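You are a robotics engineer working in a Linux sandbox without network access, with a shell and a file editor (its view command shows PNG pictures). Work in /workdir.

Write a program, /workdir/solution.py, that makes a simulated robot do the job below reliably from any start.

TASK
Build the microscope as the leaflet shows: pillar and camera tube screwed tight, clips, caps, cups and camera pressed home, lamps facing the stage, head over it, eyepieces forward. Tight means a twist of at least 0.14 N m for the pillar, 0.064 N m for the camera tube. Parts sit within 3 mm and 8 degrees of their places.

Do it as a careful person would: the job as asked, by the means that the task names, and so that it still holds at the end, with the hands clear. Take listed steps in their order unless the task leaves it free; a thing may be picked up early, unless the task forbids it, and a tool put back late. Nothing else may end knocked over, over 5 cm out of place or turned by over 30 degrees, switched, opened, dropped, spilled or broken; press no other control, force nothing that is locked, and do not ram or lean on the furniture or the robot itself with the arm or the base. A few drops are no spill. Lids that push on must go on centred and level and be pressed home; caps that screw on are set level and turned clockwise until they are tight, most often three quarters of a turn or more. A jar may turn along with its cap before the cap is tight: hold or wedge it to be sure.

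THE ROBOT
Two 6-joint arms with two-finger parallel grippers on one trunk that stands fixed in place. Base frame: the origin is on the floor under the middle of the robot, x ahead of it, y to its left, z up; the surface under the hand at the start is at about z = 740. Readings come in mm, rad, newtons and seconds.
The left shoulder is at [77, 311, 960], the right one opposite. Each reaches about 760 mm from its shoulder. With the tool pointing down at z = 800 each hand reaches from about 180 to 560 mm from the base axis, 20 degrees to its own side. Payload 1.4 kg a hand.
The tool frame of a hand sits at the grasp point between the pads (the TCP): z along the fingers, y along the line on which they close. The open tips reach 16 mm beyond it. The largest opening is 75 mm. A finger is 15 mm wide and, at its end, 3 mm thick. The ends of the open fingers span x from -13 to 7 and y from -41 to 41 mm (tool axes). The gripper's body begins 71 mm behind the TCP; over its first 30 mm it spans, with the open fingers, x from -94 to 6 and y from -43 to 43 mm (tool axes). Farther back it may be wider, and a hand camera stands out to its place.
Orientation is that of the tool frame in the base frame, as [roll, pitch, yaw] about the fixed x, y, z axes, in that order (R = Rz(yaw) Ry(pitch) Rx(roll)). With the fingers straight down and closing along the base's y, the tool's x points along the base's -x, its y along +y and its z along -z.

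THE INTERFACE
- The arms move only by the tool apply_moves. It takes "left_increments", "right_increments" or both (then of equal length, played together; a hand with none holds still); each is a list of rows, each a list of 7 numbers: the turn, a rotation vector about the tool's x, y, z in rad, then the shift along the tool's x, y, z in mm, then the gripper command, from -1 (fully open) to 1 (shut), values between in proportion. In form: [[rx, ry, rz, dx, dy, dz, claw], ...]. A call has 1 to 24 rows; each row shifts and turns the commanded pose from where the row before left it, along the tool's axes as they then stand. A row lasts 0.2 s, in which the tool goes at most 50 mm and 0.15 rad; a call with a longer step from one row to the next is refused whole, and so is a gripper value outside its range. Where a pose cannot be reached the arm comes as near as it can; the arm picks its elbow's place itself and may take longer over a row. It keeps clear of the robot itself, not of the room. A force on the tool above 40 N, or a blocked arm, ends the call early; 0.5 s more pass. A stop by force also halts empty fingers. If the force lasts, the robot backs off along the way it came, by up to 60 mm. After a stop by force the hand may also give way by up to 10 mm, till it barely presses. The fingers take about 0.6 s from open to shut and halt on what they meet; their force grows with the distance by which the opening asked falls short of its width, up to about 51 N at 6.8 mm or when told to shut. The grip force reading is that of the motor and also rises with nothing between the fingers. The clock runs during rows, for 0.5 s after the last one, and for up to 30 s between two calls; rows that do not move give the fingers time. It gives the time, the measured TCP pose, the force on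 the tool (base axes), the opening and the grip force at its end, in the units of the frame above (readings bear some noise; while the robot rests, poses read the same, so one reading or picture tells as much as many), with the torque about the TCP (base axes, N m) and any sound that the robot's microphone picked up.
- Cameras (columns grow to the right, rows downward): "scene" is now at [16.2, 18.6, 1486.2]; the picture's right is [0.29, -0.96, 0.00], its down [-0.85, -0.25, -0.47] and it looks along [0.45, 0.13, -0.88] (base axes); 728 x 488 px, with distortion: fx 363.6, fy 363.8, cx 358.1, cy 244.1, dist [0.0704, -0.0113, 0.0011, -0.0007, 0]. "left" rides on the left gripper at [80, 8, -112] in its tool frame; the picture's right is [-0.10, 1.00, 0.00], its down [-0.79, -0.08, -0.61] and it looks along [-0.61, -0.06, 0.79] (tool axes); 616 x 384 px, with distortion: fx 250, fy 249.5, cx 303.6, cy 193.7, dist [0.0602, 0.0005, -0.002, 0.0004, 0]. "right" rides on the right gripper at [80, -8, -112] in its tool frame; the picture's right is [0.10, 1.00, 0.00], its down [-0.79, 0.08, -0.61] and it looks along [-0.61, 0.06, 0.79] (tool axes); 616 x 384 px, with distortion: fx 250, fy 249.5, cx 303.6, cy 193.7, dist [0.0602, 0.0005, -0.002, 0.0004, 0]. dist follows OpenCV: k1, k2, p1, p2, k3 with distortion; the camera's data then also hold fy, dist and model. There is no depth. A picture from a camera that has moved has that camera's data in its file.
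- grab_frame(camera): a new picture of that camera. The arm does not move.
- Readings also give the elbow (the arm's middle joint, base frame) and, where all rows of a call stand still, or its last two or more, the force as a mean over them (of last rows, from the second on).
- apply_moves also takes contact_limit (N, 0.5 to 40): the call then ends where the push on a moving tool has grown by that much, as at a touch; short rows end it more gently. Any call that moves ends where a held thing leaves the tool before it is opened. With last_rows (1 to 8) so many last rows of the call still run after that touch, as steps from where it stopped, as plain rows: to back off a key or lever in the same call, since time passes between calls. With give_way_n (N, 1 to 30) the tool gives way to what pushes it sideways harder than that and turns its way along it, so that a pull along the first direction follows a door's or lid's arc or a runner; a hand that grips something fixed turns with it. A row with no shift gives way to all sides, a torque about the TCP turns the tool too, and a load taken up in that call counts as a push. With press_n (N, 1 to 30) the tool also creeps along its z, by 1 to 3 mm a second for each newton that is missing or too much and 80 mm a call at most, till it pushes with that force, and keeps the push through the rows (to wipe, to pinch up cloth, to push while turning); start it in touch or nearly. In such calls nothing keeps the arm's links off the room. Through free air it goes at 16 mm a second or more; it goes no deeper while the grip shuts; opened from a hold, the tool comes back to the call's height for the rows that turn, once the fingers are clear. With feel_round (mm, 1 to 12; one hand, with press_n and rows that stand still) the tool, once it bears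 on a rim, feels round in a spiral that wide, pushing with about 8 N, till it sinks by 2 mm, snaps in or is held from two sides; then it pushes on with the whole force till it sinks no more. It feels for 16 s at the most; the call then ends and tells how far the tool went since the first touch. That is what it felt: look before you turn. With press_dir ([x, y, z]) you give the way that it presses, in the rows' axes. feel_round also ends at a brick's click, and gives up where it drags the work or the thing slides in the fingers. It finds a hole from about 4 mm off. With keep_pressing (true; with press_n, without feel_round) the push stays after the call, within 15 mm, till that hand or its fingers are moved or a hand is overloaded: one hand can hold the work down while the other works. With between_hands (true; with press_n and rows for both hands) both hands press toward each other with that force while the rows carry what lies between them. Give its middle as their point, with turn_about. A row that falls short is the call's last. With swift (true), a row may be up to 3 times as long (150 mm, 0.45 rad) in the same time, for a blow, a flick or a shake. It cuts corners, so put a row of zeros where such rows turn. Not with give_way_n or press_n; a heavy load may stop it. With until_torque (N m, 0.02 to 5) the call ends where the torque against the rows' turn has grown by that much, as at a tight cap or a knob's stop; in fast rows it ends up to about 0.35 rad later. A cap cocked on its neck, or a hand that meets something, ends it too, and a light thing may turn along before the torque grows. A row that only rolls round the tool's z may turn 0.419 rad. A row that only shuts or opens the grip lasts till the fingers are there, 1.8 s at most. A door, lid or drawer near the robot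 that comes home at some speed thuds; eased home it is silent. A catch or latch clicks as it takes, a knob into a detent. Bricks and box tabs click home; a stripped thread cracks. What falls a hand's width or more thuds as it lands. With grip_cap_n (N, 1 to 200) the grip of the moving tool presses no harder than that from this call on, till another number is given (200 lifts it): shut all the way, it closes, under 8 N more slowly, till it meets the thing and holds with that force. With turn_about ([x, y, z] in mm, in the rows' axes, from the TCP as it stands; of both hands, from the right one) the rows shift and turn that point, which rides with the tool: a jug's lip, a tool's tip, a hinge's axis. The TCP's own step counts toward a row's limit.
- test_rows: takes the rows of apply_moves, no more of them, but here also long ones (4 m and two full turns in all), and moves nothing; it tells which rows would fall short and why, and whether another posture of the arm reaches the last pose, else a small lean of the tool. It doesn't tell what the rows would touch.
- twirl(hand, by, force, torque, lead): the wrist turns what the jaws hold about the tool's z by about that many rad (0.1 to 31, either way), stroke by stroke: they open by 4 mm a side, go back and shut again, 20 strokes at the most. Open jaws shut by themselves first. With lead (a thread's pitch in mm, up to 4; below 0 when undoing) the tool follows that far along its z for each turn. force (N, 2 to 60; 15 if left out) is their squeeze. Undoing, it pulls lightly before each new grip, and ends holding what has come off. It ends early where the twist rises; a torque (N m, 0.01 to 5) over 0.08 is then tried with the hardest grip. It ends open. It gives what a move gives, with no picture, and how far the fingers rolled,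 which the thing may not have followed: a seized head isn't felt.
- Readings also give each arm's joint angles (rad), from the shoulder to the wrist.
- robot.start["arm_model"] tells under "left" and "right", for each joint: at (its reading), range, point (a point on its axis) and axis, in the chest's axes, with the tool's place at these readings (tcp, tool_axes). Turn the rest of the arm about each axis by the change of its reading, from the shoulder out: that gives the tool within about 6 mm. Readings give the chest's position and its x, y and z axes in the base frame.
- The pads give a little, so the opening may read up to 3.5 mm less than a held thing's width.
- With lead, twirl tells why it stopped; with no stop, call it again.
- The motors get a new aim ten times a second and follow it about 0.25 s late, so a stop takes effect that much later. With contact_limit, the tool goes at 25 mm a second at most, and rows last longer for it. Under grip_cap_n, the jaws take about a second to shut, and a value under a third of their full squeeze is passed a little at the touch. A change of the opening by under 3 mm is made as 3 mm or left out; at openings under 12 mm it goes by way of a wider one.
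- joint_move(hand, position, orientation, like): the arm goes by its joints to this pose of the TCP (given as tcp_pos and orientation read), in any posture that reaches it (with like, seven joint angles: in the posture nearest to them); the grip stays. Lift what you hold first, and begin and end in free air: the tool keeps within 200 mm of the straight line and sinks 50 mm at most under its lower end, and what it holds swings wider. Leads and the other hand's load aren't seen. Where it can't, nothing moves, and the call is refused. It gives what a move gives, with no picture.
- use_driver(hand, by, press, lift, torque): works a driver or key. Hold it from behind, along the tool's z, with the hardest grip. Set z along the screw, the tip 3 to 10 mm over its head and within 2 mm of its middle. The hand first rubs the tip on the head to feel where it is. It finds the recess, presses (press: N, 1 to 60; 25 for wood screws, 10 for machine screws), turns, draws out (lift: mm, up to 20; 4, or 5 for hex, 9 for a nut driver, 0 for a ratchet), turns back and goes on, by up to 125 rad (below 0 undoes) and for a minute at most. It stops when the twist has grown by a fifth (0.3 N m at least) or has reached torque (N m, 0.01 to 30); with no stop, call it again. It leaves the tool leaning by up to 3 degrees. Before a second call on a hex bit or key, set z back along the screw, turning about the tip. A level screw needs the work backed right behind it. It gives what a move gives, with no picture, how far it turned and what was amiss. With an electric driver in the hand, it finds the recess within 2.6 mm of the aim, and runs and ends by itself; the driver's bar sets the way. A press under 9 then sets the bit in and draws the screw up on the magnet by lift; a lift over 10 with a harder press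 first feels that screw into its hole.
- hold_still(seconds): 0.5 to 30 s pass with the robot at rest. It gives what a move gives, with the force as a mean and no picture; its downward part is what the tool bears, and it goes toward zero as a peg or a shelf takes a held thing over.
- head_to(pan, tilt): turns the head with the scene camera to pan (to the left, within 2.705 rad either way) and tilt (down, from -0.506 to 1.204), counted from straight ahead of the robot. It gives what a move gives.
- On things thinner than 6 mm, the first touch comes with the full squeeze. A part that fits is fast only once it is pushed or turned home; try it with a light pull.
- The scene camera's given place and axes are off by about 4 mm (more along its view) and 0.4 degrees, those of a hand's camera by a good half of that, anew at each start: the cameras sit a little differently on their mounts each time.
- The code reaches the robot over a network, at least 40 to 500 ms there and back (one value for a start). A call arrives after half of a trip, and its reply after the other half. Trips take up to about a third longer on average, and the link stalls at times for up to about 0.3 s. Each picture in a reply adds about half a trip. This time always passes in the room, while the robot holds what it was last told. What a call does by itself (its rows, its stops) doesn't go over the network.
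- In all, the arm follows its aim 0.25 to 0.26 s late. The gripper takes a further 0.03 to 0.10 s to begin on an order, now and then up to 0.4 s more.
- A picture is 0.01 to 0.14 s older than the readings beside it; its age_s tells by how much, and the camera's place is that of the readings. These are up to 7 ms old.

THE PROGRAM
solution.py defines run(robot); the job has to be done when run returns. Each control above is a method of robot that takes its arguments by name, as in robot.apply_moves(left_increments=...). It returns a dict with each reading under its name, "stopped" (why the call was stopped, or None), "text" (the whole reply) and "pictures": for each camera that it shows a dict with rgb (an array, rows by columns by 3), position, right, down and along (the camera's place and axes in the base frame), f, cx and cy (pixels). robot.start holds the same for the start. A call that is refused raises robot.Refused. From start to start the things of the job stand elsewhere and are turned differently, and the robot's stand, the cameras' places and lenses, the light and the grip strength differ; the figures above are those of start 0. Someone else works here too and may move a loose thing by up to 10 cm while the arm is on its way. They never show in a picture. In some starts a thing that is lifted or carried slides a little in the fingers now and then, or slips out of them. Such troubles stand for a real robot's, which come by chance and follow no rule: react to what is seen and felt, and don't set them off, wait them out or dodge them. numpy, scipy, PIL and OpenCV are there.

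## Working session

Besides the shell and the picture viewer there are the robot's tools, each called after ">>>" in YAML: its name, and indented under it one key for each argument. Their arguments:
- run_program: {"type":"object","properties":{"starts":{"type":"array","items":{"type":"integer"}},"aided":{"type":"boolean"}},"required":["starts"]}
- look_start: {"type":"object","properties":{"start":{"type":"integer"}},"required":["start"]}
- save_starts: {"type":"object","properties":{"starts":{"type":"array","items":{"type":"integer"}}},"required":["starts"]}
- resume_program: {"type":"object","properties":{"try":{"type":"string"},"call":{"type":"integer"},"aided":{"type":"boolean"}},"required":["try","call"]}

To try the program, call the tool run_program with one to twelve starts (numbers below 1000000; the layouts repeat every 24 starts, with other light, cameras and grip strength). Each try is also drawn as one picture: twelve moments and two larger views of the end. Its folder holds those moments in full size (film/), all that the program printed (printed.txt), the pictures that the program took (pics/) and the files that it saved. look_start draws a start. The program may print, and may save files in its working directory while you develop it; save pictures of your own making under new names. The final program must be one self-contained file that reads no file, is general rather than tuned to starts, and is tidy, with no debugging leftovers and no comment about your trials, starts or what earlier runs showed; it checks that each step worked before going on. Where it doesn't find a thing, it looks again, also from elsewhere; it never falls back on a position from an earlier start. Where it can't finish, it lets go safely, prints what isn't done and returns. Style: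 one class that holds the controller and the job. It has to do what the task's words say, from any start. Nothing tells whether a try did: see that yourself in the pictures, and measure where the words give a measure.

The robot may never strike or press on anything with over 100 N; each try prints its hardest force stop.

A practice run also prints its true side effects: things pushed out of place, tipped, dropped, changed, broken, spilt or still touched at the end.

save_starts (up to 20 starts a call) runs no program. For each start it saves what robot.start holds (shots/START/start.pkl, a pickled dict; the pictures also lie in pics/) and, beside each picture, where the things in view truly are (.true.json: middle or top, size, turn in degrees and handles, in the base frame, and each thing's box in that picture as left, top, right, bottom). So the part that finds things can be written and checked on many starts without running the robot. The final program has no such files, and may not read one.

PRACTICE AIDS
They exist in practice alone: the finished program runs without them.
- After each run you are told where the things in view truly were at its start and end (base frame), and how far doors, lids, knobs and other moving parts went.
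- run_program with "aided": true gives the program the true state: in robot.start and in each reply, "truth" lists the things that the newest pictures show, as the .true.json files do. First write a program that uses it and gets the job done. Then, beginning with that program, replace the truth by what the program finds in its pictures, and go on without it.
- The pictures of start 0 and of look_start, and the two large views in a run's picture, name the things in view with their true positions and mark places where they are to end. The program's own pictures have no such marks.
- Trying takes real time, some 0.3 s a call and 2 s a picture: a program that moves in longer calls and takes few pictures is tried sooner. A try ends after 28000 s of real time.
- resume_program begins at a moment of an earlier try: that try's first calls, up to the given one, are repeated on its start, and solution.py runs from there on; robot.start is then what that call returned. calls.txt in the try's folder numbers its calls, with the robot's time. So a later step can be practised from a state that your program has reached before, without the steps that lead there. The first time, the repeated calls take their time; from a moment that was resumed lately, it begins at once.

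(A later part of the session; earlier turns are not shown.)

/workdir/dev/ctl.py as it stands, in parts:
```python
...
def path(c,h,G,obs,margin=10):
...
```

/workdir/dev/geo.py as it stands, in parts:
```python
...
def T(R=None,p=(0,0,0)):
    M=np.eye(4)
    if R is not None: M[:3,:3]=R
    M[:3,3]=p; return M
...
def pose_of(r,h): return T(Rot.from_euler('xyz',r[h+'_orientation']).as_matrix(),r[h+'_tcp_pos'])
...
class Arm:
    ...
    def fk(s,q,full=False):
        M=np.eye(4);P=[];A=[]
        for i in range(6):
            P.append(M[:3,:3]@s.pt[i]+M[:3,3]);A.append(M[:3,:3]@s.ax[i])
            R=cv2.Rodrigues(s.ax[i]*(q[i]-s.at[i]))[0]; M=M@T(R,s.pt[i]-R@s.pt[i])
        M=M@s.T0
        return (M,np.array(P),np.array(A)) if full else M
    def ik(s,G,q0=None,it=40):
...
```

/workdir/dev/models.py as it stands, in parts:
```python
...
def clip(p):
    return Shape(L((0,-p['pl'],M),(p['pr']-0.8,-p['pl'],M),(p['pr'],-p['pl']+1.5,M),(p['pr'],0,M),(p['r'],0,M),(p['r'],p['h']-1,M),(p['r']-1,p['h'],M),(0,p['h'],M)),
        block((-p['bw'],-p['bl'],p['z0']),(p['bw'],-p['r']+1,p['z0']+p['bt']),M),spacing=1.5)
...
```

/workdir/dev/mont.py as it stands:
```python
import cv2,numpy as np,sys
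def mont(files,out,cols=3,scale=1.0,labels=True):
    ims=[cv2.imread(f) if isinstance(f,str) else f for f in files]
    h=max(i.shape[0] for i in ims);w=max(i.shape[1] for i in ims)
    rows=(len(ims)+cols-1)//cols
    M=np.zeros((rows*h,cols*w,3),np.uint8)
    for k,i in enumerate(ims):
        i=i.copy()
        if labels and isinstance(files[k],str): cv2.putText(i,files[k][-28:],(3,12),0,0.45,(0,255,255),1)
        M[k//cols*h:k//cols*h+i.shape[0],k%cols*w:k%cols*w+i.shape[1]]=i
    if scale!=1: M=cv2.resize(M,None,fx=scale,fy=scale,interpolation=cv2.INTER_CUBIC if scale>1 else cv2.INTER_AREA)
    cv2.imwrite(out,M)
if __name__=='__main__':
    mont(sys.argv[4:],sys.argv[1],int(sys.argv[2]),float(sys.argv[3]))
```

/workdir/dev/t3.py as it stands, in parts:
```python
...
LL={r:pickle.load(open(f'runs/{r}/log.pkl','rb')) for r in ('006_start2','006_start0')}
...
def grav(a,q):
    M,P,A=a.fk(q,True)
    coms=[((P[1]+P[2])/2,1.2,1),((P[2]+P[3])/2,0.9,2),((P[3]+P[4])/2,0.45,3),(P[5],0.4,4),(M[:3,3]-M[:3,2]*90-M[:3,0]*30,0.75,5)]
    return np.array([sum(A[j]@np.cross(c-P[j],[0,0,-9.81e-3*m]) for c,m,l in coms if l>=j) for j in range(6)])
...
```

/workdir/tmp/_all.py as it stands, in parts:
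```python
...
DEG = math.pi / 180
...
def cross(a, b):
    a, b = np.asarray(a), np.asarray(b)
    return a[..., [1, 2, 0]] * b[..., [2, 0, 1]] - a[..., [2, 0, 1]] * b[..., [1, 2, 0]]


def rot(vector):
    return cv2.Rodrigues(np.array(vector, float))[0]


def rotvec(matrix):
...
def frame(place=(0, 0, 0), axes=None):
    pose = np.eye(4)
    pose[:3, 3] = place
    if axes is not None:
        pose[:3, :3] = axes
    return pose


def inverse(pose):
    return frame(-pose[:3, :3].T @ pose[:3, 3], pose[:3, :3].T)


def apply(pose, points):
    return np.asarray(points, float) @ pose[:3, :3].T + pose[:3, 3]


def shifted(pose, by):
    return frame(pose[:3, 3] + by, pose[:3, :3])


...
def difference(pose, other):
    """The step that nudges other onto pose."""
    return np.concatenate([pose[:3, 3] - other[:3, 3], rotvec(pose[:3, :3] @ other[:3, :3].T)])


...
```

View /workdir/runs/007_start23/film/11_225s.png

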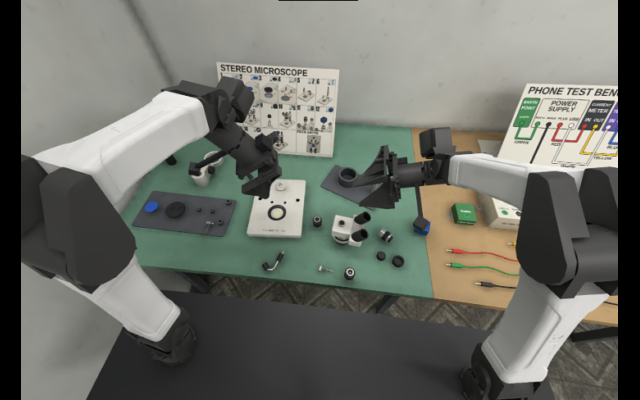

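```bash
cd /workdir
cat > /tmp/k.py <<'E'
import sys;sys.path.insert(0,'/workdir/dev')
from lib import *
from geo import Arm,pose_of
exec('def grav'+open('dev/t3.py').read().split('def grav')[1].split('for run in LL')[0])
for run in ['006_start2','006_start0','007_start23','007_start9']:
  L=pickle.load(open(f'runs/{run}/log.pkl','rb')); st=pickle.load(open(f"shots/{run.split('start')[1]}/start.pkl",'rb'))
  for h in('left','right'):
    a=Arm(st['arm_model'][h]); D=[];T=[];G=[];E=[]
    for e in L:
        if e['cam']!=h: continue
        r=e['r']; q=np.array(r[h+'_joint angles'])[[0,1,3,4,5,6]]; E.append(difference(a.fk(q),pose_of(r,h))); q,_=a.ik(pose_of(r,h),q); qc,_=a.ik(e['cmd'][h],q); M,P,A=a.fk(q,True)
        J=np.r_[np.cross(A,M[:3,3]-P).T/1000,A.T]; tau=J.T@np.r_[r[h+'_wrist_force'],r[h+'_wrist_torque']]
        D.append(qc-q);T.append(tau);G.append(grav(a,q))
    D=np.array(D);T=np.array(T);G=np.array(G); ok=abs(D).max(1)<0.06; D=D[ok];T=T[ok];G=G[ok]
    print(run,h,len(D),'fk err',np.abs(E).max(0)*[1,1,1,1e3,1e3,1e3])
    for j in range(6):
        A=np.c_[D[:,j],G[:,j],np.ones(len(D))]; c=np.linalg.lstsq(A,T[:,j],rcond=None)[0]; print('   j',j,c,'res %.3f'%(T[:,j]-A@c).std(),'lag pct',np.percentile(D[:,j],[3,15,50,85,97])*1000)
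E
python /tmp/k.py
```

```text
006_start2 left 29 fk err [0.46 0.83 0.73 2.96 2.09 2.42]
   j 0 [-7.55  0.   -0.08] res 0.347 lag pct [-22.35 -20.66   4.51  13.05  19.88]
   j 1 [ 4.97  0.   -0.06] res 0.575 lag pct [-54.66 -41.98   0.    15.26  21.62]
   j 2 [-12.9   -0.11   0.61] res 0.984 lag pct [-39.51 -25.49  -2.48  35.9   49.99]
   j 3 [-1.77 -1.63  0.56] res 0.656 lag pct [-35.16 -21.43   0.    18.1   22.93]
   j 4 [-2.13 -0.28  0.02] res 0.118 lag pct [-25.29 -14.43  -2.11   4.76  16.09]
   j 5 [-6.05 -1.04  0.09] res 0.118 lag pct [-8.36 -4.69  7.19 16.34 22.14]
006_start2 right 46 fk err [0.72 0.61 0.99 2.51 2.57 2.51]
   j 0 [-16.42   0.    -0.12] res 0.352 lag pct [-23.64 -18.81  -8.6   -0.53   2.97]
   j 1 [ 8.19  0.1  -0.57] res 0.510 lag pct [-37.99 -24.36  -2.28  13.4   20.64]
   j 2 [-18.33   0.31  -0.95] res 1.264 lag pct [-23.    -2.64  11.76  28.58  32.58]
   j 3 [29.16 -0.7   0.81] res 0.907 lag pct [-23.5  -17.01  -9.71   0.19  12.87]
   j 4 [2.21 0.03 0.01] res 0.142 lag pct [-23.93 -21.05 -13.33  -1.74   4.04]
   j 5 [-5.87 -1.89 -0.03] res 0.152 lag pct [-22.81 -19.61  -3.03   8.77  16.49]
006_start0 left 39 fk err [0.77 0.64 0.76 2.27 1.84 2.81]
   j 0 [-15.     0.     0.12] res 0.331 lag pct [-11.64  -2.2    0.63   9.68  12.48]
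   j 1 [ 8.85  0.03 -0.22] res 0.346 lag pct [-28.53 -19.8   -2.09  10.67  15.47]
   j 2 [-45.4   -0.17   0.41] res 0.763 lag pct [-26.49 -19.27  -1.77   3.88  12.19]
   j 3 [14.07 -0.43 -0.07] res 0.655 lag pct [-9.2  -3.51  5.12 14.86 21.7 ]
   j 4 [-3.58 -0.1  -0.01] res 0.121 lag pct [-17.05 -13.75   0.     6.52   9.83]
   j 5 [-4.17 -0.38 -0.04] res 0.099 lag pct [-12.87  -6.97   0.     9.2   16.1 ]
006_start0 right 36 fk err [0.6  0.55 0.83 2.39 2.32 3.01]
   j 0 [-8.15  0.   -0.07] res 0.363 lag pct [-19.11 -17.5   -9.65   2.24  13.36]
   j 1 [15.73  0.14 -1.09] res 0.661 lag pct [-36.72 -26.55   0.86  14.16  17.18]
   j 2 [-33.94  -0.07   1.12] res 1.302 lag pct [-19.61  -1.51  10.85  21.15  37.83]
   j 3 [ 9.41 -1.07  0.95] res 1.043 lag pct [-23.97 -15.55  -6.05   3.26  10.15]
   j 4 [ 1.78 -0.12  0.02] res 0.106 lag pct [-29.16 -23.11  -7.7    0.77  12.23]
   j 5 [-8.58  4.12  0.05] res 0.156 lag pct [-6.8  -3.6   7.06 16.84 20.78]
007_start23 left 20 fk err [0.47 0.51 0.68 2.05 2.35 1.47]
   j 0 [-81.5    0.     0.06] res 0.292 lag pct [-5.27 -2.68  2.31  5.23  7.11]
   j 1 [23.3  -0.03  0.4 ] res 0.341 lag pct [-17.67 -13.68   7.77  12.25  18.78]
   j 2 [-101.07    0.53   -2.93] res 0.611 lag pct [-17.36  -7.99  -2.04   6.7    9.91]
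   j 3 [42.08  0.78 -0.27] res 0.651 lag pct [-16.76 -10.52  -4.25   5.85   9.88]
   j 4 [2.04 0.18 0.01] res 0.174 lag pct [-12.36 -11.18  -1.56   7.76  12.5 ]
   j 5 [-0.24  2.51 -0.02] res 0.096 lag pct [-7.87 -5.81 -1.53  6.08 13.03]
007_start23 right 21 fk err [0.59 0.69 0.96 1.97 2.18 2.09]
   j 0 [-46.33   0.    -0.02] res 0.372 lag pct [-6.64 -4.74  2.44  3.87  5.18]
   j 1 [ 6.7  -0.03  0.45] res 0.358 lag pct [-20.83 -16.78   5.29  14.31  23.89]
   j 2 [-53.77   0.02   0.06] res 0.774 lag pct [-23.24 -12.99  -4.2    6.05  10.6 ]
   j 3 [43.75  0.12  0.2 ] res 0.678 lag pct [-11.38  -6.74  -1.09   8.91  14.85]
   j 4 [ 1.6  -0.02  0.02] res 0.120 lag pct [-12.01  -7.1    8.86  11.14  12.18]
   j 5 [-5.72  1.91 -0.03] res 0.096 lag pct [-11.77 -10.08  10.78  13.31  13.96]
007_start9 left 10 fk err [0.34 0.24 0.43 1.54 2.36 1.22]
   j 0 [-31.93   0.    -0.17] res 0.177 lag pct [-7.46 -6.29 -3.23  3.63  3.92]
   j 1 [16.92 -0.01  0.04] res 0.381 lag pct [-15.76 -12.78   2.18  15.1   17.61]
   j 2 [-85.66  -0.08  -0.2 ] res 0.725 lag pct [-19.15 -15.21   1.76   4.75   6.61]
   j 3 [24.62 -0.92 -0.41] res 0.484 lag pct [-5.53 -2.18  2.39  9.57 45.22]
   j 4 [7.52 0.93 0.03] res 0.100 lag pct [-11.22  -8.08   4.56   6.72   7.69]
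   j 5 [ 4.6  -6.02 -0.03] res 0.078 lag pct [-10.84 -10.35  -1.23   6.49   7.5 ]
007_start9 right 16 fk err [0.6  0.57 0.57 1.44 2.05 2.98]
   j 0 [-32.72   0.    -0.06] res 0.309 lag pct [-10.38  -7.93  -2.76   4.09   5.22]
   j 1 [19.64 -0.07  0.58] res 0.297 lag pct [-18.19 -16.13  -7.96  14.95  26.76]
   j 2 [-40.33  -1.3    6.03] res 0.816 lag pct [-32.21 -13.33   3.14   8.31  13.77]
   j 3 [36.52 -0.83 -0.33] res 0.655 lag pct [-11.03  -7.56  -0.65  12.97  26.14]
   j 4 [-1.77  0.11 -0.02] res 0.086 lag pct [-16.38 -14.78  -8.65   9.8   11.66]
   j 5 [ 2.23 -5.34 -0.01] res 0.103 lag pct [-18.46 -13.89  -9.19   7.84   9.77]
```

```bash
cd /workdir; cat > /tmp/k.py <<'E'
import sys;sys.path.insert(0,'/workdir/dev')
from lib import *
from geo import Arm,pose_of
np.set_printoptions(precision=4,suppress=True,linewidth=200)
st=pickle.load(open('shots/0/start.pkl','rb')); print(st['arm_model']['left']); print([k for k in st]); print(st['text'][-600:])
for s in (0,5,9):
  st=pickle.load(open(f'shots/{s}/start.pkl','rb')); print(st['chest position'],st['chest axes'])
  for h in('left','right'):
    a=Arm(st['arm_model'][h]); M,P,A=a.fk(np.zeros(6),True)
    if s==0: print(P,A,M,a.rng,sep='\n')
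    else: print(P.ravel(),M[:3,3])
E
python /tmp/k.py
```

```text
{'at': [-0.59952, 0.07784, 0.0, 1.62717, 1.42925, 1.58406, -0.59568], 'range': [[-2.58309, 3.01942], [-1.53589, 2.05949], [0.0, 0.0], [0.03491, 3.05433], [-1.53589, 1.53589], [0.03491, 3.10669], [-2.05949, 2.05949]], 'point': [[60.0, 300.0, -40.9], [76.5, 311.3, 0.0], [76.5, 311.3, 0.0], [93.5, 322.8, 263.2], [300.5, 464.4, 289.9], [333.6, 487.0, 216.2], [300.9, 465.2, 180.6]], 'axis': [[0.0, 0.0, -1.0], [-0.5643, 0.8256, 0.0], [0.0, 0.0, 0.0], [-0.5643, 0.8256, 0.0], [-0.5643, 0.8256, 0.0], [0.8256, 0.5643, 0.0074], [0.0014, -0.0151, 0.9999]], 'slides': [False, False, False, False, False, False, False], 'tcp': [256.7, 467.0, 49.7], 'tool_axes': [[-1.0, -0.0039, 0.0013], [-0.0039, 0.9999, 0.0151], [-0.0014, 0.0151, -0.9999]]}
['stopped', 'text', 'clock', 'left_tcp_pos', 'left_orientation', 'left_wrist_force', 'left_wrist_torque', 'left_width', 'left_grasp_force', 'left_joint angles', 'left_elbow', 'right_tcp_pos', 'right_orientation', 'right_wrist_force', 'right_wrist_torque', 'right_width', 'right_grasp_force', 'right_joint angles', 'right_elbow', 'chest position', 'chest axes', 'head pan, tilt', 'pictures', 'arm_model']
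ue: [0.03, 0.02, 0.0]
left_width: 74.9
left_grasp_force: 0.1
left_joint angles: [-0.6, 0.079, 0.0, 1.627, 1.429, 1.585, -0.595]
left_elbow: [92.9, 322.9, 1222.9]
right_tcp_pos: [257.7, -80.2, 1004.2]
right_orientation: [-3.138, -0.018, -3.135]
right_wrist_force: [0.0, 0.1, 0.4]
right_wrist_torque: [0.03, 0.01, 0.02]
right_width: 74.9
right_grasp_force: 0.0
right_joint angles: [0.735, 0.229, 0.0, 1.478, 1.452, 1.562, 0.728]
right_elbow: [119.1, -247.1, 1216.9]
chest position: [-0.0, -0.1, 960.0]
chest axes: [[1.0, 0.0004, 0.0], [-0.0004, 1.0, 0.0], [0.0, 0.0, 1.0]]
head pan, tilt: [0.29, 1.082]
[-0.0, -0.1, 960.0] [[1.0, 0.0004, 0.0], [-0.0004, 1.0, 0.0], [0.0, 0.0, 1.0]]
[[  60.      300.      919.1   ]
 [  79.9985  300.0193  960.    ]
 [  79.9937  299.9206 1223.999 ]
 [  19.9743  300.0126 1468.9686]
 [ -19.5638  299.9909 1542.9605]
 [  19.9981  264.6816 1542.9494]]
[[ 0.      0.     -1.    ]
 [-0.      1.      0.    ]
 [-0.      1.      0.    ]
 [-0.      1.      0.    ]
 [-1.     -0.     -0.0001]
 [-0.0001  1.      0.    ]]
[[   1.       -0.0001    0.0001   64.0259]
 [   0.0001   -0.       -1.      133.7113]
 [   0.0001    1.       -0.     1542.9474]
 [   0.        0.        0.        1.    ]]
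[[-2.5831  3.0194]
 [-1.5359  2.0595]
 [ 0.0349  3.0543]
 [-1.5359  1.5359]
 [ 0.0349  3.1067]
 [-2.0595  2.0595]]
[[  60.     -300.      919.1   ]
 [  79.965  -299.9728  960.    ]
 [  79.9879 -299.9746 1224.0347]
 [  20.045  -300.0042 1469.0487]
 [ -19.485  -300.0317 1543.0439]
 [  20.0601 -264.707  1542.9676]]
[[ 0.      0.      1.    ]
 [-0.      1.      0.    ]
 [-0.      1.     -0.    ]
 [-0.      1.     -0.    ]
 [ 1.      0.     -0.0001]
 [-0.0001  1.      0.0001]]
[[   1.       -0.0001   -0.       64.0312]
 [   0.        0.0001    1.     -133.7344]
 [  -0.0001   -1.        0.0001 1543.0333]
 [   0.        0.        0.        1.    ]]
[[-2.5831  3.0194]
 [-1.5359  2.0595]
 [ 0.0349  3.0543]
 [-1.5359  1.5359]
 [ 0.0349  3.1067]
 [-2.0595  2.0595]]
[0.1, -0.1, 960.0] [[1.0, 0.0, 0.0], [0.0, 1.0, 0.0], [0.0, 0.0, 1.0]]
[  60.      300.      919.1      80.0384  299.9509  960.       79.9717  299.9442 1224.0321   20.0251  300.0266 1469.0991  -19.4072  299.9987 1543.1042   20.0417  264.692  1543.0767] [  64.0106  133.7044 1543.0948]
[  60.     -300.      919.1      80.0122 -299.9466  960.       80.0404 -300.0233 1223.9738   20.0458 -299.9717 1468.9841  -19.4459 -299.9346 1542.9048   20.1018 -264.5568 1542.9853] [  64.1683 -133.5773 1542.9436]
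[0.1, 0.0, 960.0] [[1.0, 0.0, 0.0], [0.0, 1.0, 0.0], [0.0, 0.0, 1.0]]
[  60.      300.      919.1      80.0339  299.9421  960.       80.0271  299.9474 1223.957    20.0294  299.9784 1468.9003  -19.5164  300.0071 1542.8646   19.9906  264.665  1542.8378] [  64.008   133.6897 1542.8597]
[  60.     -300.      919.1      80.0561 -299.9613  960.       80.0628 -299.9696 1223.996    20.0179 -299.9215 1468.9169  -19.4677 -299.9846 1542.976    19.9404 -264.7469 1542.9911] [  64.0274 -133.6705 1543.0537]
```

```bash
cd /workdir; git init -q 2>/dev/null; cat > src/e_kinematics.py <<'E'


# ---------------------------------------------------------------- the arms' build

SIDE = {"left": 1, "right": -1}
UPPER_ARM, FOREARM, WRIST, REACH = 264.0, np.array([-60.0, 0, 245.0]), 74.0, np.array([44.0, 0, 166.3])
JOINT_LOW = np.array([-2.5, -1.53, 0.035, -1.535, -1.535, -2.059])
JOINT_HIGH = np.array([2.5, 2.05, 3.05, 1.535, 1.535, 2.059])
MASSES = np.array([1.2, 0.9, 0.45, 0.4, 0.75])


def spin(axis, angles):
    """Rotation matrices about coordinate axis 0, 1 or 2, for any array of angles."""
    angles = np.asarray(angles, float)
    m = np.zeros(angles.shape + (3, 3))
    i, j = (axis + 1) % 3, (axis + 2) % 3
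    m[..., axis, axis] = 1
    m[..., i, i] = m[..., j, j] = np.cos(angles)
    m[..., j, i] = np.sin(angles)
    m[..., i, j] = -m[..., j, i]
    return m


def frames(places, axes):
    poses = np.zeros(np.broadcast_shapes(np.shape(places)[:-1], np.shape(axes)[:-2]) + (4, 4))
    poses[..., :3, :3], poses[..., :3, 3], poses[..., 3, 3] = axes, places, 1
    return poses


def shoulder(hand):
    return np.array([60.0, 300.0 * SIDE[hand], 960.0])


def skeleton(hand, joints):
    """The tool's pose, and a point on each joint's axis with that axis; for any array of postures."""
    a = np.asarray(joints, float)
    foot = spin(2, a[..., 0])
    upper, fore, wrist = (foot @ spin(1, a[..., 1:n].sum(-1)) for n in (2, 3, 4))
    tool = wrist @ spin(0, a[..., 4]) @ spin(2, a[..., 5])
    steps = [shoulder(hand) + 0 * foot[..., 0], 20 * foot[..., 0], UPPER_ARM * upper[..., 2], fore @ FOREARM,
             WRIST * wrist[..., 2], 0 * foot[..., 0]]
    points = np.cumsum(np.stack(steps, -2), -2)
    axes = np.stack([foot[..., 2], foot[..., 1], foot[..., 1], foot[..., 1], wrist[..., 0], tool[..., 2]], -2)
    return frames(points[..., 5, :] + tool @ REACH, tool), points, axes


def forward(hand, joints):
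    return skeleton(hand, joints)[0]


def backward(hand, poses):
    """The elbow-up posture for any array of tool poses; out of reach, the elbow's angle leaves its range."""
    axes = poses[..., :3, :3]
    w = poses[..., :3, 3] - axes @ REACH - shoulder(hand)
    yaw = np.arctan2(w[..., 1], w[..., 0])
    r = spin(2, -yaw) @ axes
    pitch = (np.arctan2(r[..., 0, 2], r[..., 2, 2]) + math.pi / 2) % (2 * math.pi) - math.pi / 2
    out, up = np.hypot(w[..., 0], w[..., 1]) - 20 - WRIST * np.sin(pitch), w[..., 2] - WRIST * np.cos(pitch)
    fore = np.linalg.norm(FOREARM)
    cosine = (out ** 2 + up ** 2 - UPPER_ARM ** 2 - fore ** 2) / (2 * UPPER_ARM * fore)
    bend = np.arccos(np.clip(cosine, -1, 1))
    lift = np.arctan2(out, up) - np.arctan2(fore * np.sin(bend), UPPER_ARM + fore * np.cos(bend))
    elbow = bend - math.atan2(FOREARM[0], FOREARM[2])
    return np.stack([yaw, lift, elbow - 3 * np.maximum(cosine - 1, 0), pitch - lift - elbow,
                     -np.arcsin(np.clip(r[..., 1, 2], -1, 1)), np.arctan2(r[..., 1, 0], r[..., 1, 1])], -1)


def slack(joints):
    """How far a posture is from the nearest joint limit or from a stretched elbow."""
    room = np.minimum(joints - JOINT_LOW, JOINT_HIGH - joints)
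    room[..., 2] = np.minimum(room[..., 2], (joints[..., 2] - 0.5) / 2)
    return room.min(-1)


def jacobian(hand, joints, point=None):
    """The step of the tool, taken at a point, for a turn of each joint."""
    tool, points, axes = skeleton(hand, joints)
    return np.vstack([cross(axes, (tool[:3, 3] if point is None else point) - points).T, axes.T])


def burden(hand, joints):
    """The torque in N m that the arm's own weight puts on each joint."""
    tool, points, axes = skeleton(hand, joints)
    middles = np.vstack([(points[1:4] + points[2:5]) / 2, points[5], apply(tool, [-30, 0, -90])])
    return np.array([axes[j] @ cross(middles - points[j], -9.81e-3 * MASSES[:, None] * Z)[max(j - 1, 0):].sum(0)
                     for j in range(6)])


def tool_pose(reply, hand):
    return frame(reply[hand + "_tcp_pos"], Rotation.from_euler("xyz", reply[hand + "_orientation"]).as_matrix())
E
cat > solution.py <<'E'
import sys,os,time,pickle
sys.path.insert(0,'/workdir/dev')
def run(robot):
    os.environ['X']='1'
    g={}
    import glob
    exec(''.join(open(f).read() for f in sorted(glob.glob('/workdir/src/[a-z]_*.py'))),g)
    globals().update({k:v for k,v in g.items() if not k.startswith('__')})
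    import json
    np.set_printoptions(precision=2,suppress=True,linewidth=200)
    S=int(os.getcwd().split('start')[-1])%24
    tr=[t for c in ('scene','left','right') for t in json.load(open(f'/workdir/shots/{S}/pics/000_{c}.true.json'))['things']]
    b=[t for t in tr if t['name']=='microscope base'][0]; Bp=frame([*b['centre'][:2],740],rot([0,0,b['yaw']*DEG]))
    log=[]; cmd={h:tool_pose(robot.start,h) for h in SIDE}; st={'r':robot.start}; grip={'left':1.,'right':1.}
    def rec(tag,h,r): st['r']=r; log.append(dict(tag=tag,h=h,cmd=cmd[h].copy(),r={k:v for k,v in r.items() if k!='pictures'}))
    def go(h,Gs,tag,**kw):
        rows=[]
        for G in Gs:
            D=inverse(cmd[h])@G; rows.append([*map(float,rotvec(D)),*map(float,D[:3,3]),grip[h]]); cmd[h]=G
        r=robot.apply_moves(**{h+'_increments':rows},**kw); rec(tag,h,r)
        if r['stopped'] or kw or 'reach' in r['text']: print(tag,r['stopped'],r['text'])
        return r
    def jgo(h,q,tag,step=0.06):
        q0=backward(h,cmd[h]); n=int(np.ceil(abs(q-q0).max()/step)) or 1
        P=[forward(h,q0+(q-q0)*(i+1)/n) for i in range(n)]
        for i in range(0,n,24): r=go(h,P[i:i+24],tag)
        return r
    def jm(h,G):
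        r=robot.joint_move(hand=h,position=list(map(float,G[:3,3])),orientation=list(map(float,Rotation.from_matrix(G[:3,:3]).as_euler('xyz')))); cmd[h]=G; rec('jm',h,r); print(r['text']); return r
    def tool(p,yaw=0,tilt=0,roll=0): return frame(p,spin(2,yaw)@spin(1,math.pi-tilt)@spin(2,roll))
    for h in SIDE: print(h,difference(forward(h,backward(h,cmd[h])),cmd[h]),backward(h,cmd[h]),robot.start[h+'_joint angles'])
    jm('right',tool([250,-400,1000],-0.4,0.2)); 
    h='left'; jm(h,tool([300,330,1000],0,0.2))
    for hh,G in (('left',tool([450,150,930],-0.3,0.1)),('left',tool([600,150,1000],-0.3,1.1,0.8)),('right',tool([420,-300,1000],0.3,0.5,-0.5))):
        q=backward(hh,G); jgo(hh,q,'go')
        seq=list(range(0,40,4))+list(range(40,-40,-4))+list(range(-40,10,2))
        for k in seq: go(hh,[forward(hh,q+k*1e-3*np.array([1,1,-1,1,1,1]))],'ramp')
        rec('hold',hh,robot.hold_still(seconds=2))
        rng=np.random.default_rng(0)
        for k in range(25): jgo(hh,q+rng.uniform(-1,1,6)*rng.choice([0.03,0.06])*[1,.7,.7,1,1,1],'rand',step=rng.choice([0.01,0.03,0.06]))
    jgo('right',backward('right',tool([250,-400,1000],-0.4,0.2)),'go')
    P=apply(Bp,[-45,-70,22])
    for tilt in (0,0.6):
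        jgo(h,backward(h,tool(P+[0,0,120],-0.3,tilt)),'go'); jgo(h,backward(h,tool(P+[0,0,40],-0.3,tilt)),'go')
        for d in list(range(35,-30,-5))+list(range(-30,45,10)):
            r=go(h,[tool(P+[0,0,d],-0.3,tilt)],'push')
            if r['stopped']: cmd[h]=tool_pose(r,h); break
        jgo(h,backward(h,tool(P+[0,0,40],-0.3,tilt)),'go')
        go(h,[tool(P+[0,0,0],-0.3,tilt)],'touch',contact_limit=5)
        cmd[h]=tool_pose(st['r'],h); kw=dict(press_dir=list(map(float,-cmd[h][2,:3]))) if tilt else {}
        for n in (5,15,28):
            go(h,[cmd[h]]*15,'press',press_n=n,**kw); rec('hold',h,robot.hold_still(seconds=0.5)); print(st['r']['text'])
        cmd[h]=tool_pose(st['r'],h); go(h,[shifted(cmd[h],[0,0,40])],'up'); jm(h,tool(P+[0,0,120],-0.3,tilt))
    pickle.dump(log,open('log.pkl','wb'))
E
python - <<'E'
import sys;sys.path.insert(0,'/workdir/dev')
from lib import *
st=pickle.load(open('/workdir/shots/23/start.pkl','rb'))
for h in SIDE: G=tool_pose(st,h); print(backward(h,G)*1000,np.array(st[h+'_joint angles'])*1000,difference(forward(h,backward(h,G)),G))
E
```

```text
[ 684.74   87.43 1807.93 1244.49  -14.82  683.21] [-684.   89.    0. 1806. 1244. 1585. -682.] [-0. -0.  0. -0.  0.  0.]
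[-474.42   94.22 1798.76 1248.76    6.34 -468.83] [-475.   94.    0. 1799. 1250. 1578. -469.] [ 0.  0.  0. -0. -0.  0.]
```

>>> run_program:
  starts: [23,2]

```text
start 23: the program ran to its end; ended at 325 s after 304 calls; force stops 2, the hardest at 40 N; side effects: none; picture: runs/008_start23/film.png
truly, at the start (base frame, mm): microscope base middle [486.0, 189.0, 760.0], turned -86.0 degrees; blue filter middle [437.0, 600.0, 755.0], turned -91.0 degrees; stage plate middle [435.0, 520.0, 756.0], turned -91.0 degrees; spot lamp middle [301.0, 168.0, 748.0], turned 73.0 degrees; spot lamp middle [585.0, 317.0, 748.0], turned 134.0 degrees; spacer sleeve middle [645.0, 628.0, 775.0], turned -88.0 degrees; focus arm middle [625.0, 478.0, 763.0], turned 86.0 degrees; microscope head middle [394.0, -50.0, 802.0], turned -7.0 degrees; eyepiece middle [432.0, 51.0, 763.0], turned 67.0 degrees; eyepiece middle [277.0, -57.0, 763.0], turned -30.0 degrees; stage clip middle [384.0, 395.0, 750.0], turned 178.0 degrees; stage clip middle [291.0, 10.0, 745.0], turned -101.0 degrees; pillar middle [588.0, -128.0, 824.0], turned -114.0 degrees; pillar cap middle [351.0, -151.0, 748.0], turned -2.0 degrees; camera tube middle [415.0, -165.0, 755.0], turned -128.0 degrees; microscope camera middle [456.0, -276.0, 758.0], turned -13.0 degrees
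truly, at the end (base frame, mm): microscope base middle [486.0, 189.0, 760.0], turned -86.0 degrees; stage plate middle [435.0, 520.0, 756.0], turned -91.0 degrees; spot lamp middle [301.0, 168.0, 748.0], turned 73.0 degrees; spot lamp middle [585.0, 317.0, 748.0], turned 134.0 degrees; spacer sleeve middle [645.0, 628.0, 775.0], turned -88.0 degrees; focus arm middle [625.0, 478.0, 763.0], turned 86.0 degrees; microscope head middle [394.0, -50.0, 802.0], turned -7.0 degrees; eyepiece middle [432.0, 51.0, 763.0], turned 67.0 degrees; eyepiece middle [277.0, -57.0, 763.0], turned -30.0 degrees; stage clip middle [384.0, 395.0, 750.0], turned 178.0 degrees; stage clip middle [291.0, 10.0, 745.0], turned -101.0 degrees; pillar middle [588.0, -128.0, 824.0], turned -114.0 degrees; pillar cap middle [351.0, -151.0, 748.0], turned -2.0 degrees; camera tube middle [415.0, -165.0, 755.0], turned -128.0 degrees; microscope camera middle [456.0, -276.0, 758.0], turned -13.0 degrees; eye cup middle [643.0, -224.0, 747.0], turned -50.0 degrees
th: 0.0
left_grasp_force: 0.0
left_joint angles: [0.183, 0.389, 0.0, 2.391, -0.332, 1.497, -0.096]
left_elbow: [177.9, 278.0, 1203.9]
right_tcp_pos: [252.2, -400.3, 999.2]
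right_orientation: [3.137, 0.201, 2.754]
right_wrist_force: [0.1, -0.5, 0.0]
right_mean force: [-0.2, 0.01, -0.22]
right_wrist_torque: [-0.03, -0.02, 0.02]
right_width: 0.0
right_grasp_force: 43.5
right_joint angles: [-0.482, -0.225, 0.0, 1.932, 1.236, 1.546, -0.091]
right_elbow: [25.7, -282.0, 1216.9]
left joints allow a turn about the tool's z of: [1.92, -2.269]
chest position: [-0.0, 0.0, 960.1]
chest axes: [[1.0, 0.0, 0.0], [0.0, 1.0, 0.0], [0.0, 0.0, 1.0]]
head pan, tilt: [0.113, 0.979]
stops so far: 2, the hardest at 40 N
stopped in row 4 (left hand): the force on the tool passed its limit at 40 N (the readings are from after the stop); the commanded pose is now the measured one
clock: 323.5
left_tcp_pos: [434.8, 222.7, 783.7]
left_orientation: [3.133, 0.697, 2.833]
left_wrist_force: [-0.4, -0.4, 0.7]
left_mean force: [-0.13, -0.17, 0.41]
left_wrist_torque: [-0.02, -0.01, -0.01]
left_width: 0.0
left_grasp_force: 0.0
left_joint angles: [0.183, 0.389, 0.0, 2.391, -0.332, 1.497, -0.098]
left_elbow: [177.9, 278.0, 1203.9]
right_tcp_pos: [252.2, -400.3, 999.2]
right_orientation: [3.137, 0.201, 2.754]
right_wrist_force: [0.1, -0.1, -0.1]
right_mean force: [-0.13, -0.17, -0.03]
right_wrist_torque: [-0.01, -0.03, 0.02]
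right_width: 0.0
right_grasp_force: 43.5
right_joint angles: [-0.482, -0.225, 0.0, 1.932, 1.236, 1.546, -0.091]
right_elbow: [25.7, -282.0, 1216.9]
chest position: [-0.0, 0.0, 960.1]
chest axes: [[1.0, 0.0, 0.0], [0.0, 1.0, 0.0], [0.0, 0.0, 1.0]]
head pan, tilt: [0.113, 0.979]
stops so far: 2, the hardest at 40 N
clock: 325.2
left_tcp_pos: [411.1, 228.6, 877.0]
left_orientation: [-3.135, 0.593, 2.843]
left_wrist_force: [-0.4, 0.0, -1.8]
left_wrist_torque: [-0.03, -0.06, 0.02]
left_width: 0.0
left_grasp_force: 0.0
left_joint angles: [0.18, 0.077, 0.0, 2.239, 0.236, 1.497, -0.099]
left_elbow: [100.0, 293.1, 1222.9]
right_tcp_pos: [252.2, -400.3, 999.2]
right_orientation: [3.137, 0.201, 2.754]
right_wrist_force: [0.1, 0.1, -0.8]
right_wrist_torque: [-0.01, 0.0, -0.01]
right_width: 0.0
right_grasp_force: 43.6
right_joint angles: [-0.482, -0.225, 0.0, 1.932, 1.236, 1.546, -0.091]
right_elbow: [25.7, -282.0, 1216.9]
chest position: [-0.0, 0.0, 960.1]
chest axes: [[1.0, 0.0, 0.0], [0.0, 1.0, 0.0], [0.0, 0.0, 1.0]]
head pan, tilt: [0.113, 0.979]
stops so far: 2, the hardest at 40 N

start 2: the program ran to its end; ended at 370 s after 315 calls; force stops 0; side effects: none; picture: runs/008_start2/film.png
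truly, at the start (base frame, mm): microscope base middle [466.0, -17.0, 760.0], turned -88.0 degrees; blue filter middle [320.0, 414.0, 755.0], turned -90.0 degrees; stage plate middle [321.0, 334.0, 756.0], turned -90.0 degrees; spot lamp middle [223.0, -128.0, 748.0], turned -19.0 degrees; spot lamp middle [309.0, -157.0, 748.0], turned 99.0 degrees; spacer sleeve middle [517.0, 431.0, 775.0], turned 87.0 degrees; focus arm middle [532.0, 207.0, 763.0], turned -79.0 degrees; microscope head middle [490.0, -205.0, 811.0], turned -90.0 degrees; eyepiece middle [604.0, -189.0, 763.0], turned -4.0 degrees; eyepiece middle [293.0, -393.0, 763.0], turned 63.0 degrees; stage clip middle [456.0, 127.0, 745.0], turned 54.0 degrees; stage clip middle [301.0, -40.0, 745.0], turned 16.0 degrees; pillar middle [509.0, -305.0, 824.0], turned -90.0 degrees; pillar cap middle [404.0, -330.0, 748.0], turned -79.0 degrees; camera tube middle [295.0, 98.0, 755.0], turned -19.0 degrees; microscope camera middle [483.0, -410.0, 758.0], turned 177.0 degrees
truly, at the end (base frame, mm): microscope base middle [466.0, -17.0, 760.0], turned -88.0 degrees; blue filter middle [320.0, 414.0, 755.0], turned -90.0 degrees; stage plate middle [321.0, 334.0, 756.0], turned -90.0 degrees; spot lamp middle [223.0, -128.0, 748.0], turned -19.0 degrees; spot lamp middle [309.0, -157.0, 748.0], turned 99.0 degrees; spacer sleeve middle [517.0, 431.0, 775.0], turned 87.0 degrees; focus arm middle [532.0, 207.0, 763.0], turned -79.0 degrees; microscope head middle [490.0, -205.0, 811.0], turned -90.0 degrees; eyepiece middle [604.0, -189.0, 763.0], turned -4.0 degrees; eyepiece middle [293.0, -393.0, 763.0], turned 63.0 degrees; stage clip middle [456.0, 127.0, 745.0], turned 54.0 degrees; stage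 clip middle [301.0, -40.0, 745.0], turned 16.0 degrees; pillar middle [509.0, -305.0, 824.0], turned -90.0 degrees; pillar cap middle [404.0, -330.0, 748.0], turned -79.0 degrees; camera tube middle [295.0, 98.0, 755.0], turned -19.0 degrees; microscope camera middle [483.0, -410.0, 758.0], turned 177.0 degrees
28.26]
left_wrist_torque: [-0.28, -0.23, -0.08]
left_width: 0.0
left_grasp_force: 39.5
left_joint angles: [0.752, 0.782, 0.0, 1.998, -0.489, 1.901, 0.372]
left_elbow: [211.2, 159.1, 1146.9]
right_tcp_pos: [253.6, -399.6, 998.2]
right_orientation: [3.135, 0.203, 2.752]
right_wrist_force: [-0.5, -0.5, 0.1]
right_mean force: [0.15, -0.07, -0.03]
right_wrist_torque: [-0.03, 0.01, -0.02]
right_width: 0.0
right_grasp_force: 40.7
right_joint angles: [-0.476, -0.222, 0.0, 1.934, 1.229, 1.546, -0.086]
right_elbow: [26.1, -282.0, 1218.0]
chest position: [-0.7, 0.4, 959.9]
chest axes: [[1.0, 0.0, 0.0008], [0.0, 1.0, -0.0003], [-0.0008, 0.0003, 1.0]]
head pan, tilt: [-0.031, 1.1]
up stopped in row 1 (left hand): the arm was blocked (hand on something outside); the commanded pose is now the measured one clock: 368.4
left_tcp_pos: [448.8, -19.3, 756.8]
left_orientation: [-3.009, 0.845, 2.955]
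left_wrist_force: [-1.0, 0.6, 1.3]
left_wrist_torque: [-0.12, -0.04, 0.02]
left_width: 0.0
left_grasp_force: 39.1
left_joint angles: [0.75, 0.768, 0.0, 1.958, -0.398, 1.859, 0.379]
left_elbow: [209.1, 161.1, 1149.8]
right_tcp_pos: [253.7, -399.4, 998.1]
right_orientation: [3.135, 0.202, 2.754]
right_wrist_force: [-0.1, -0.4, 0.0]
right_wrist_torque: [0.0, -0.01, 0.01]
right_width: 0.0
right_grasp_force: 40.1
right_joint angles: [-0.475, -0.222, 0.0, 1.934, 1.229, 1.546, -0.086]
right_elbow: [25.9, -283.0, 1218.2]
left joints allow a turn about the tool's z of: [2.443, -1.571]
chest position: [-0.3, 0.1, 960.1]
chest axes: [[1.0, 0.0, 0.0001], [0.0, 1.0, 0.0], [-0.0001, 0.0, 1.0]]
head pan, tilt: [-0.031, 1.1]
stops so far: 1
stopped in row 1 (left hand): the arm was blocked (hand on something outside); the commanded pose is now the measured one
clock: 369.6
left_tcp_pos: [396.6, 24.1, 884.1]
left_orientation: [-3.14, 0.62, 2.836]
left_wrist_force: [0.3, -0.3, 0.0]
left_wrist_torque: [-0.02, -0.09, -0.06]
left_width: 0.0
left_grasp_force: 39.9
left_joint angles: [0.745, 0.34, 0.0, 1.885, 0.342, 1.819, 0.365]
left_elbow: [140.1, 227.0, 1208.9]
right_tcp_pos: [253.8, -399.3, 998.2]
right_orientation: [3.135, 0.202, 2.754]
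right_wrist_force: [-0.6, 0.2, 0.8]
right_wrist_torque: [0.0, -0.01, 0.03]
right_width: 0.0
right_grasp_force: 39.8
right_joint angles: [-0.475, -0.222, 0.0, 1.934, 1.229, 1.546, -0.086]
right_elbow: [25.9, -283.0, 1218.2]
chest position: [-0.2, -0.0, 960.1]
chest axes: [[1.0, 0.0, 0.0], [0.0, 1.0, 0.0], [0.0, 0.0, 1.0]]
head pan, tilt: [-0.031, 1.1]
stops so far: 1
```

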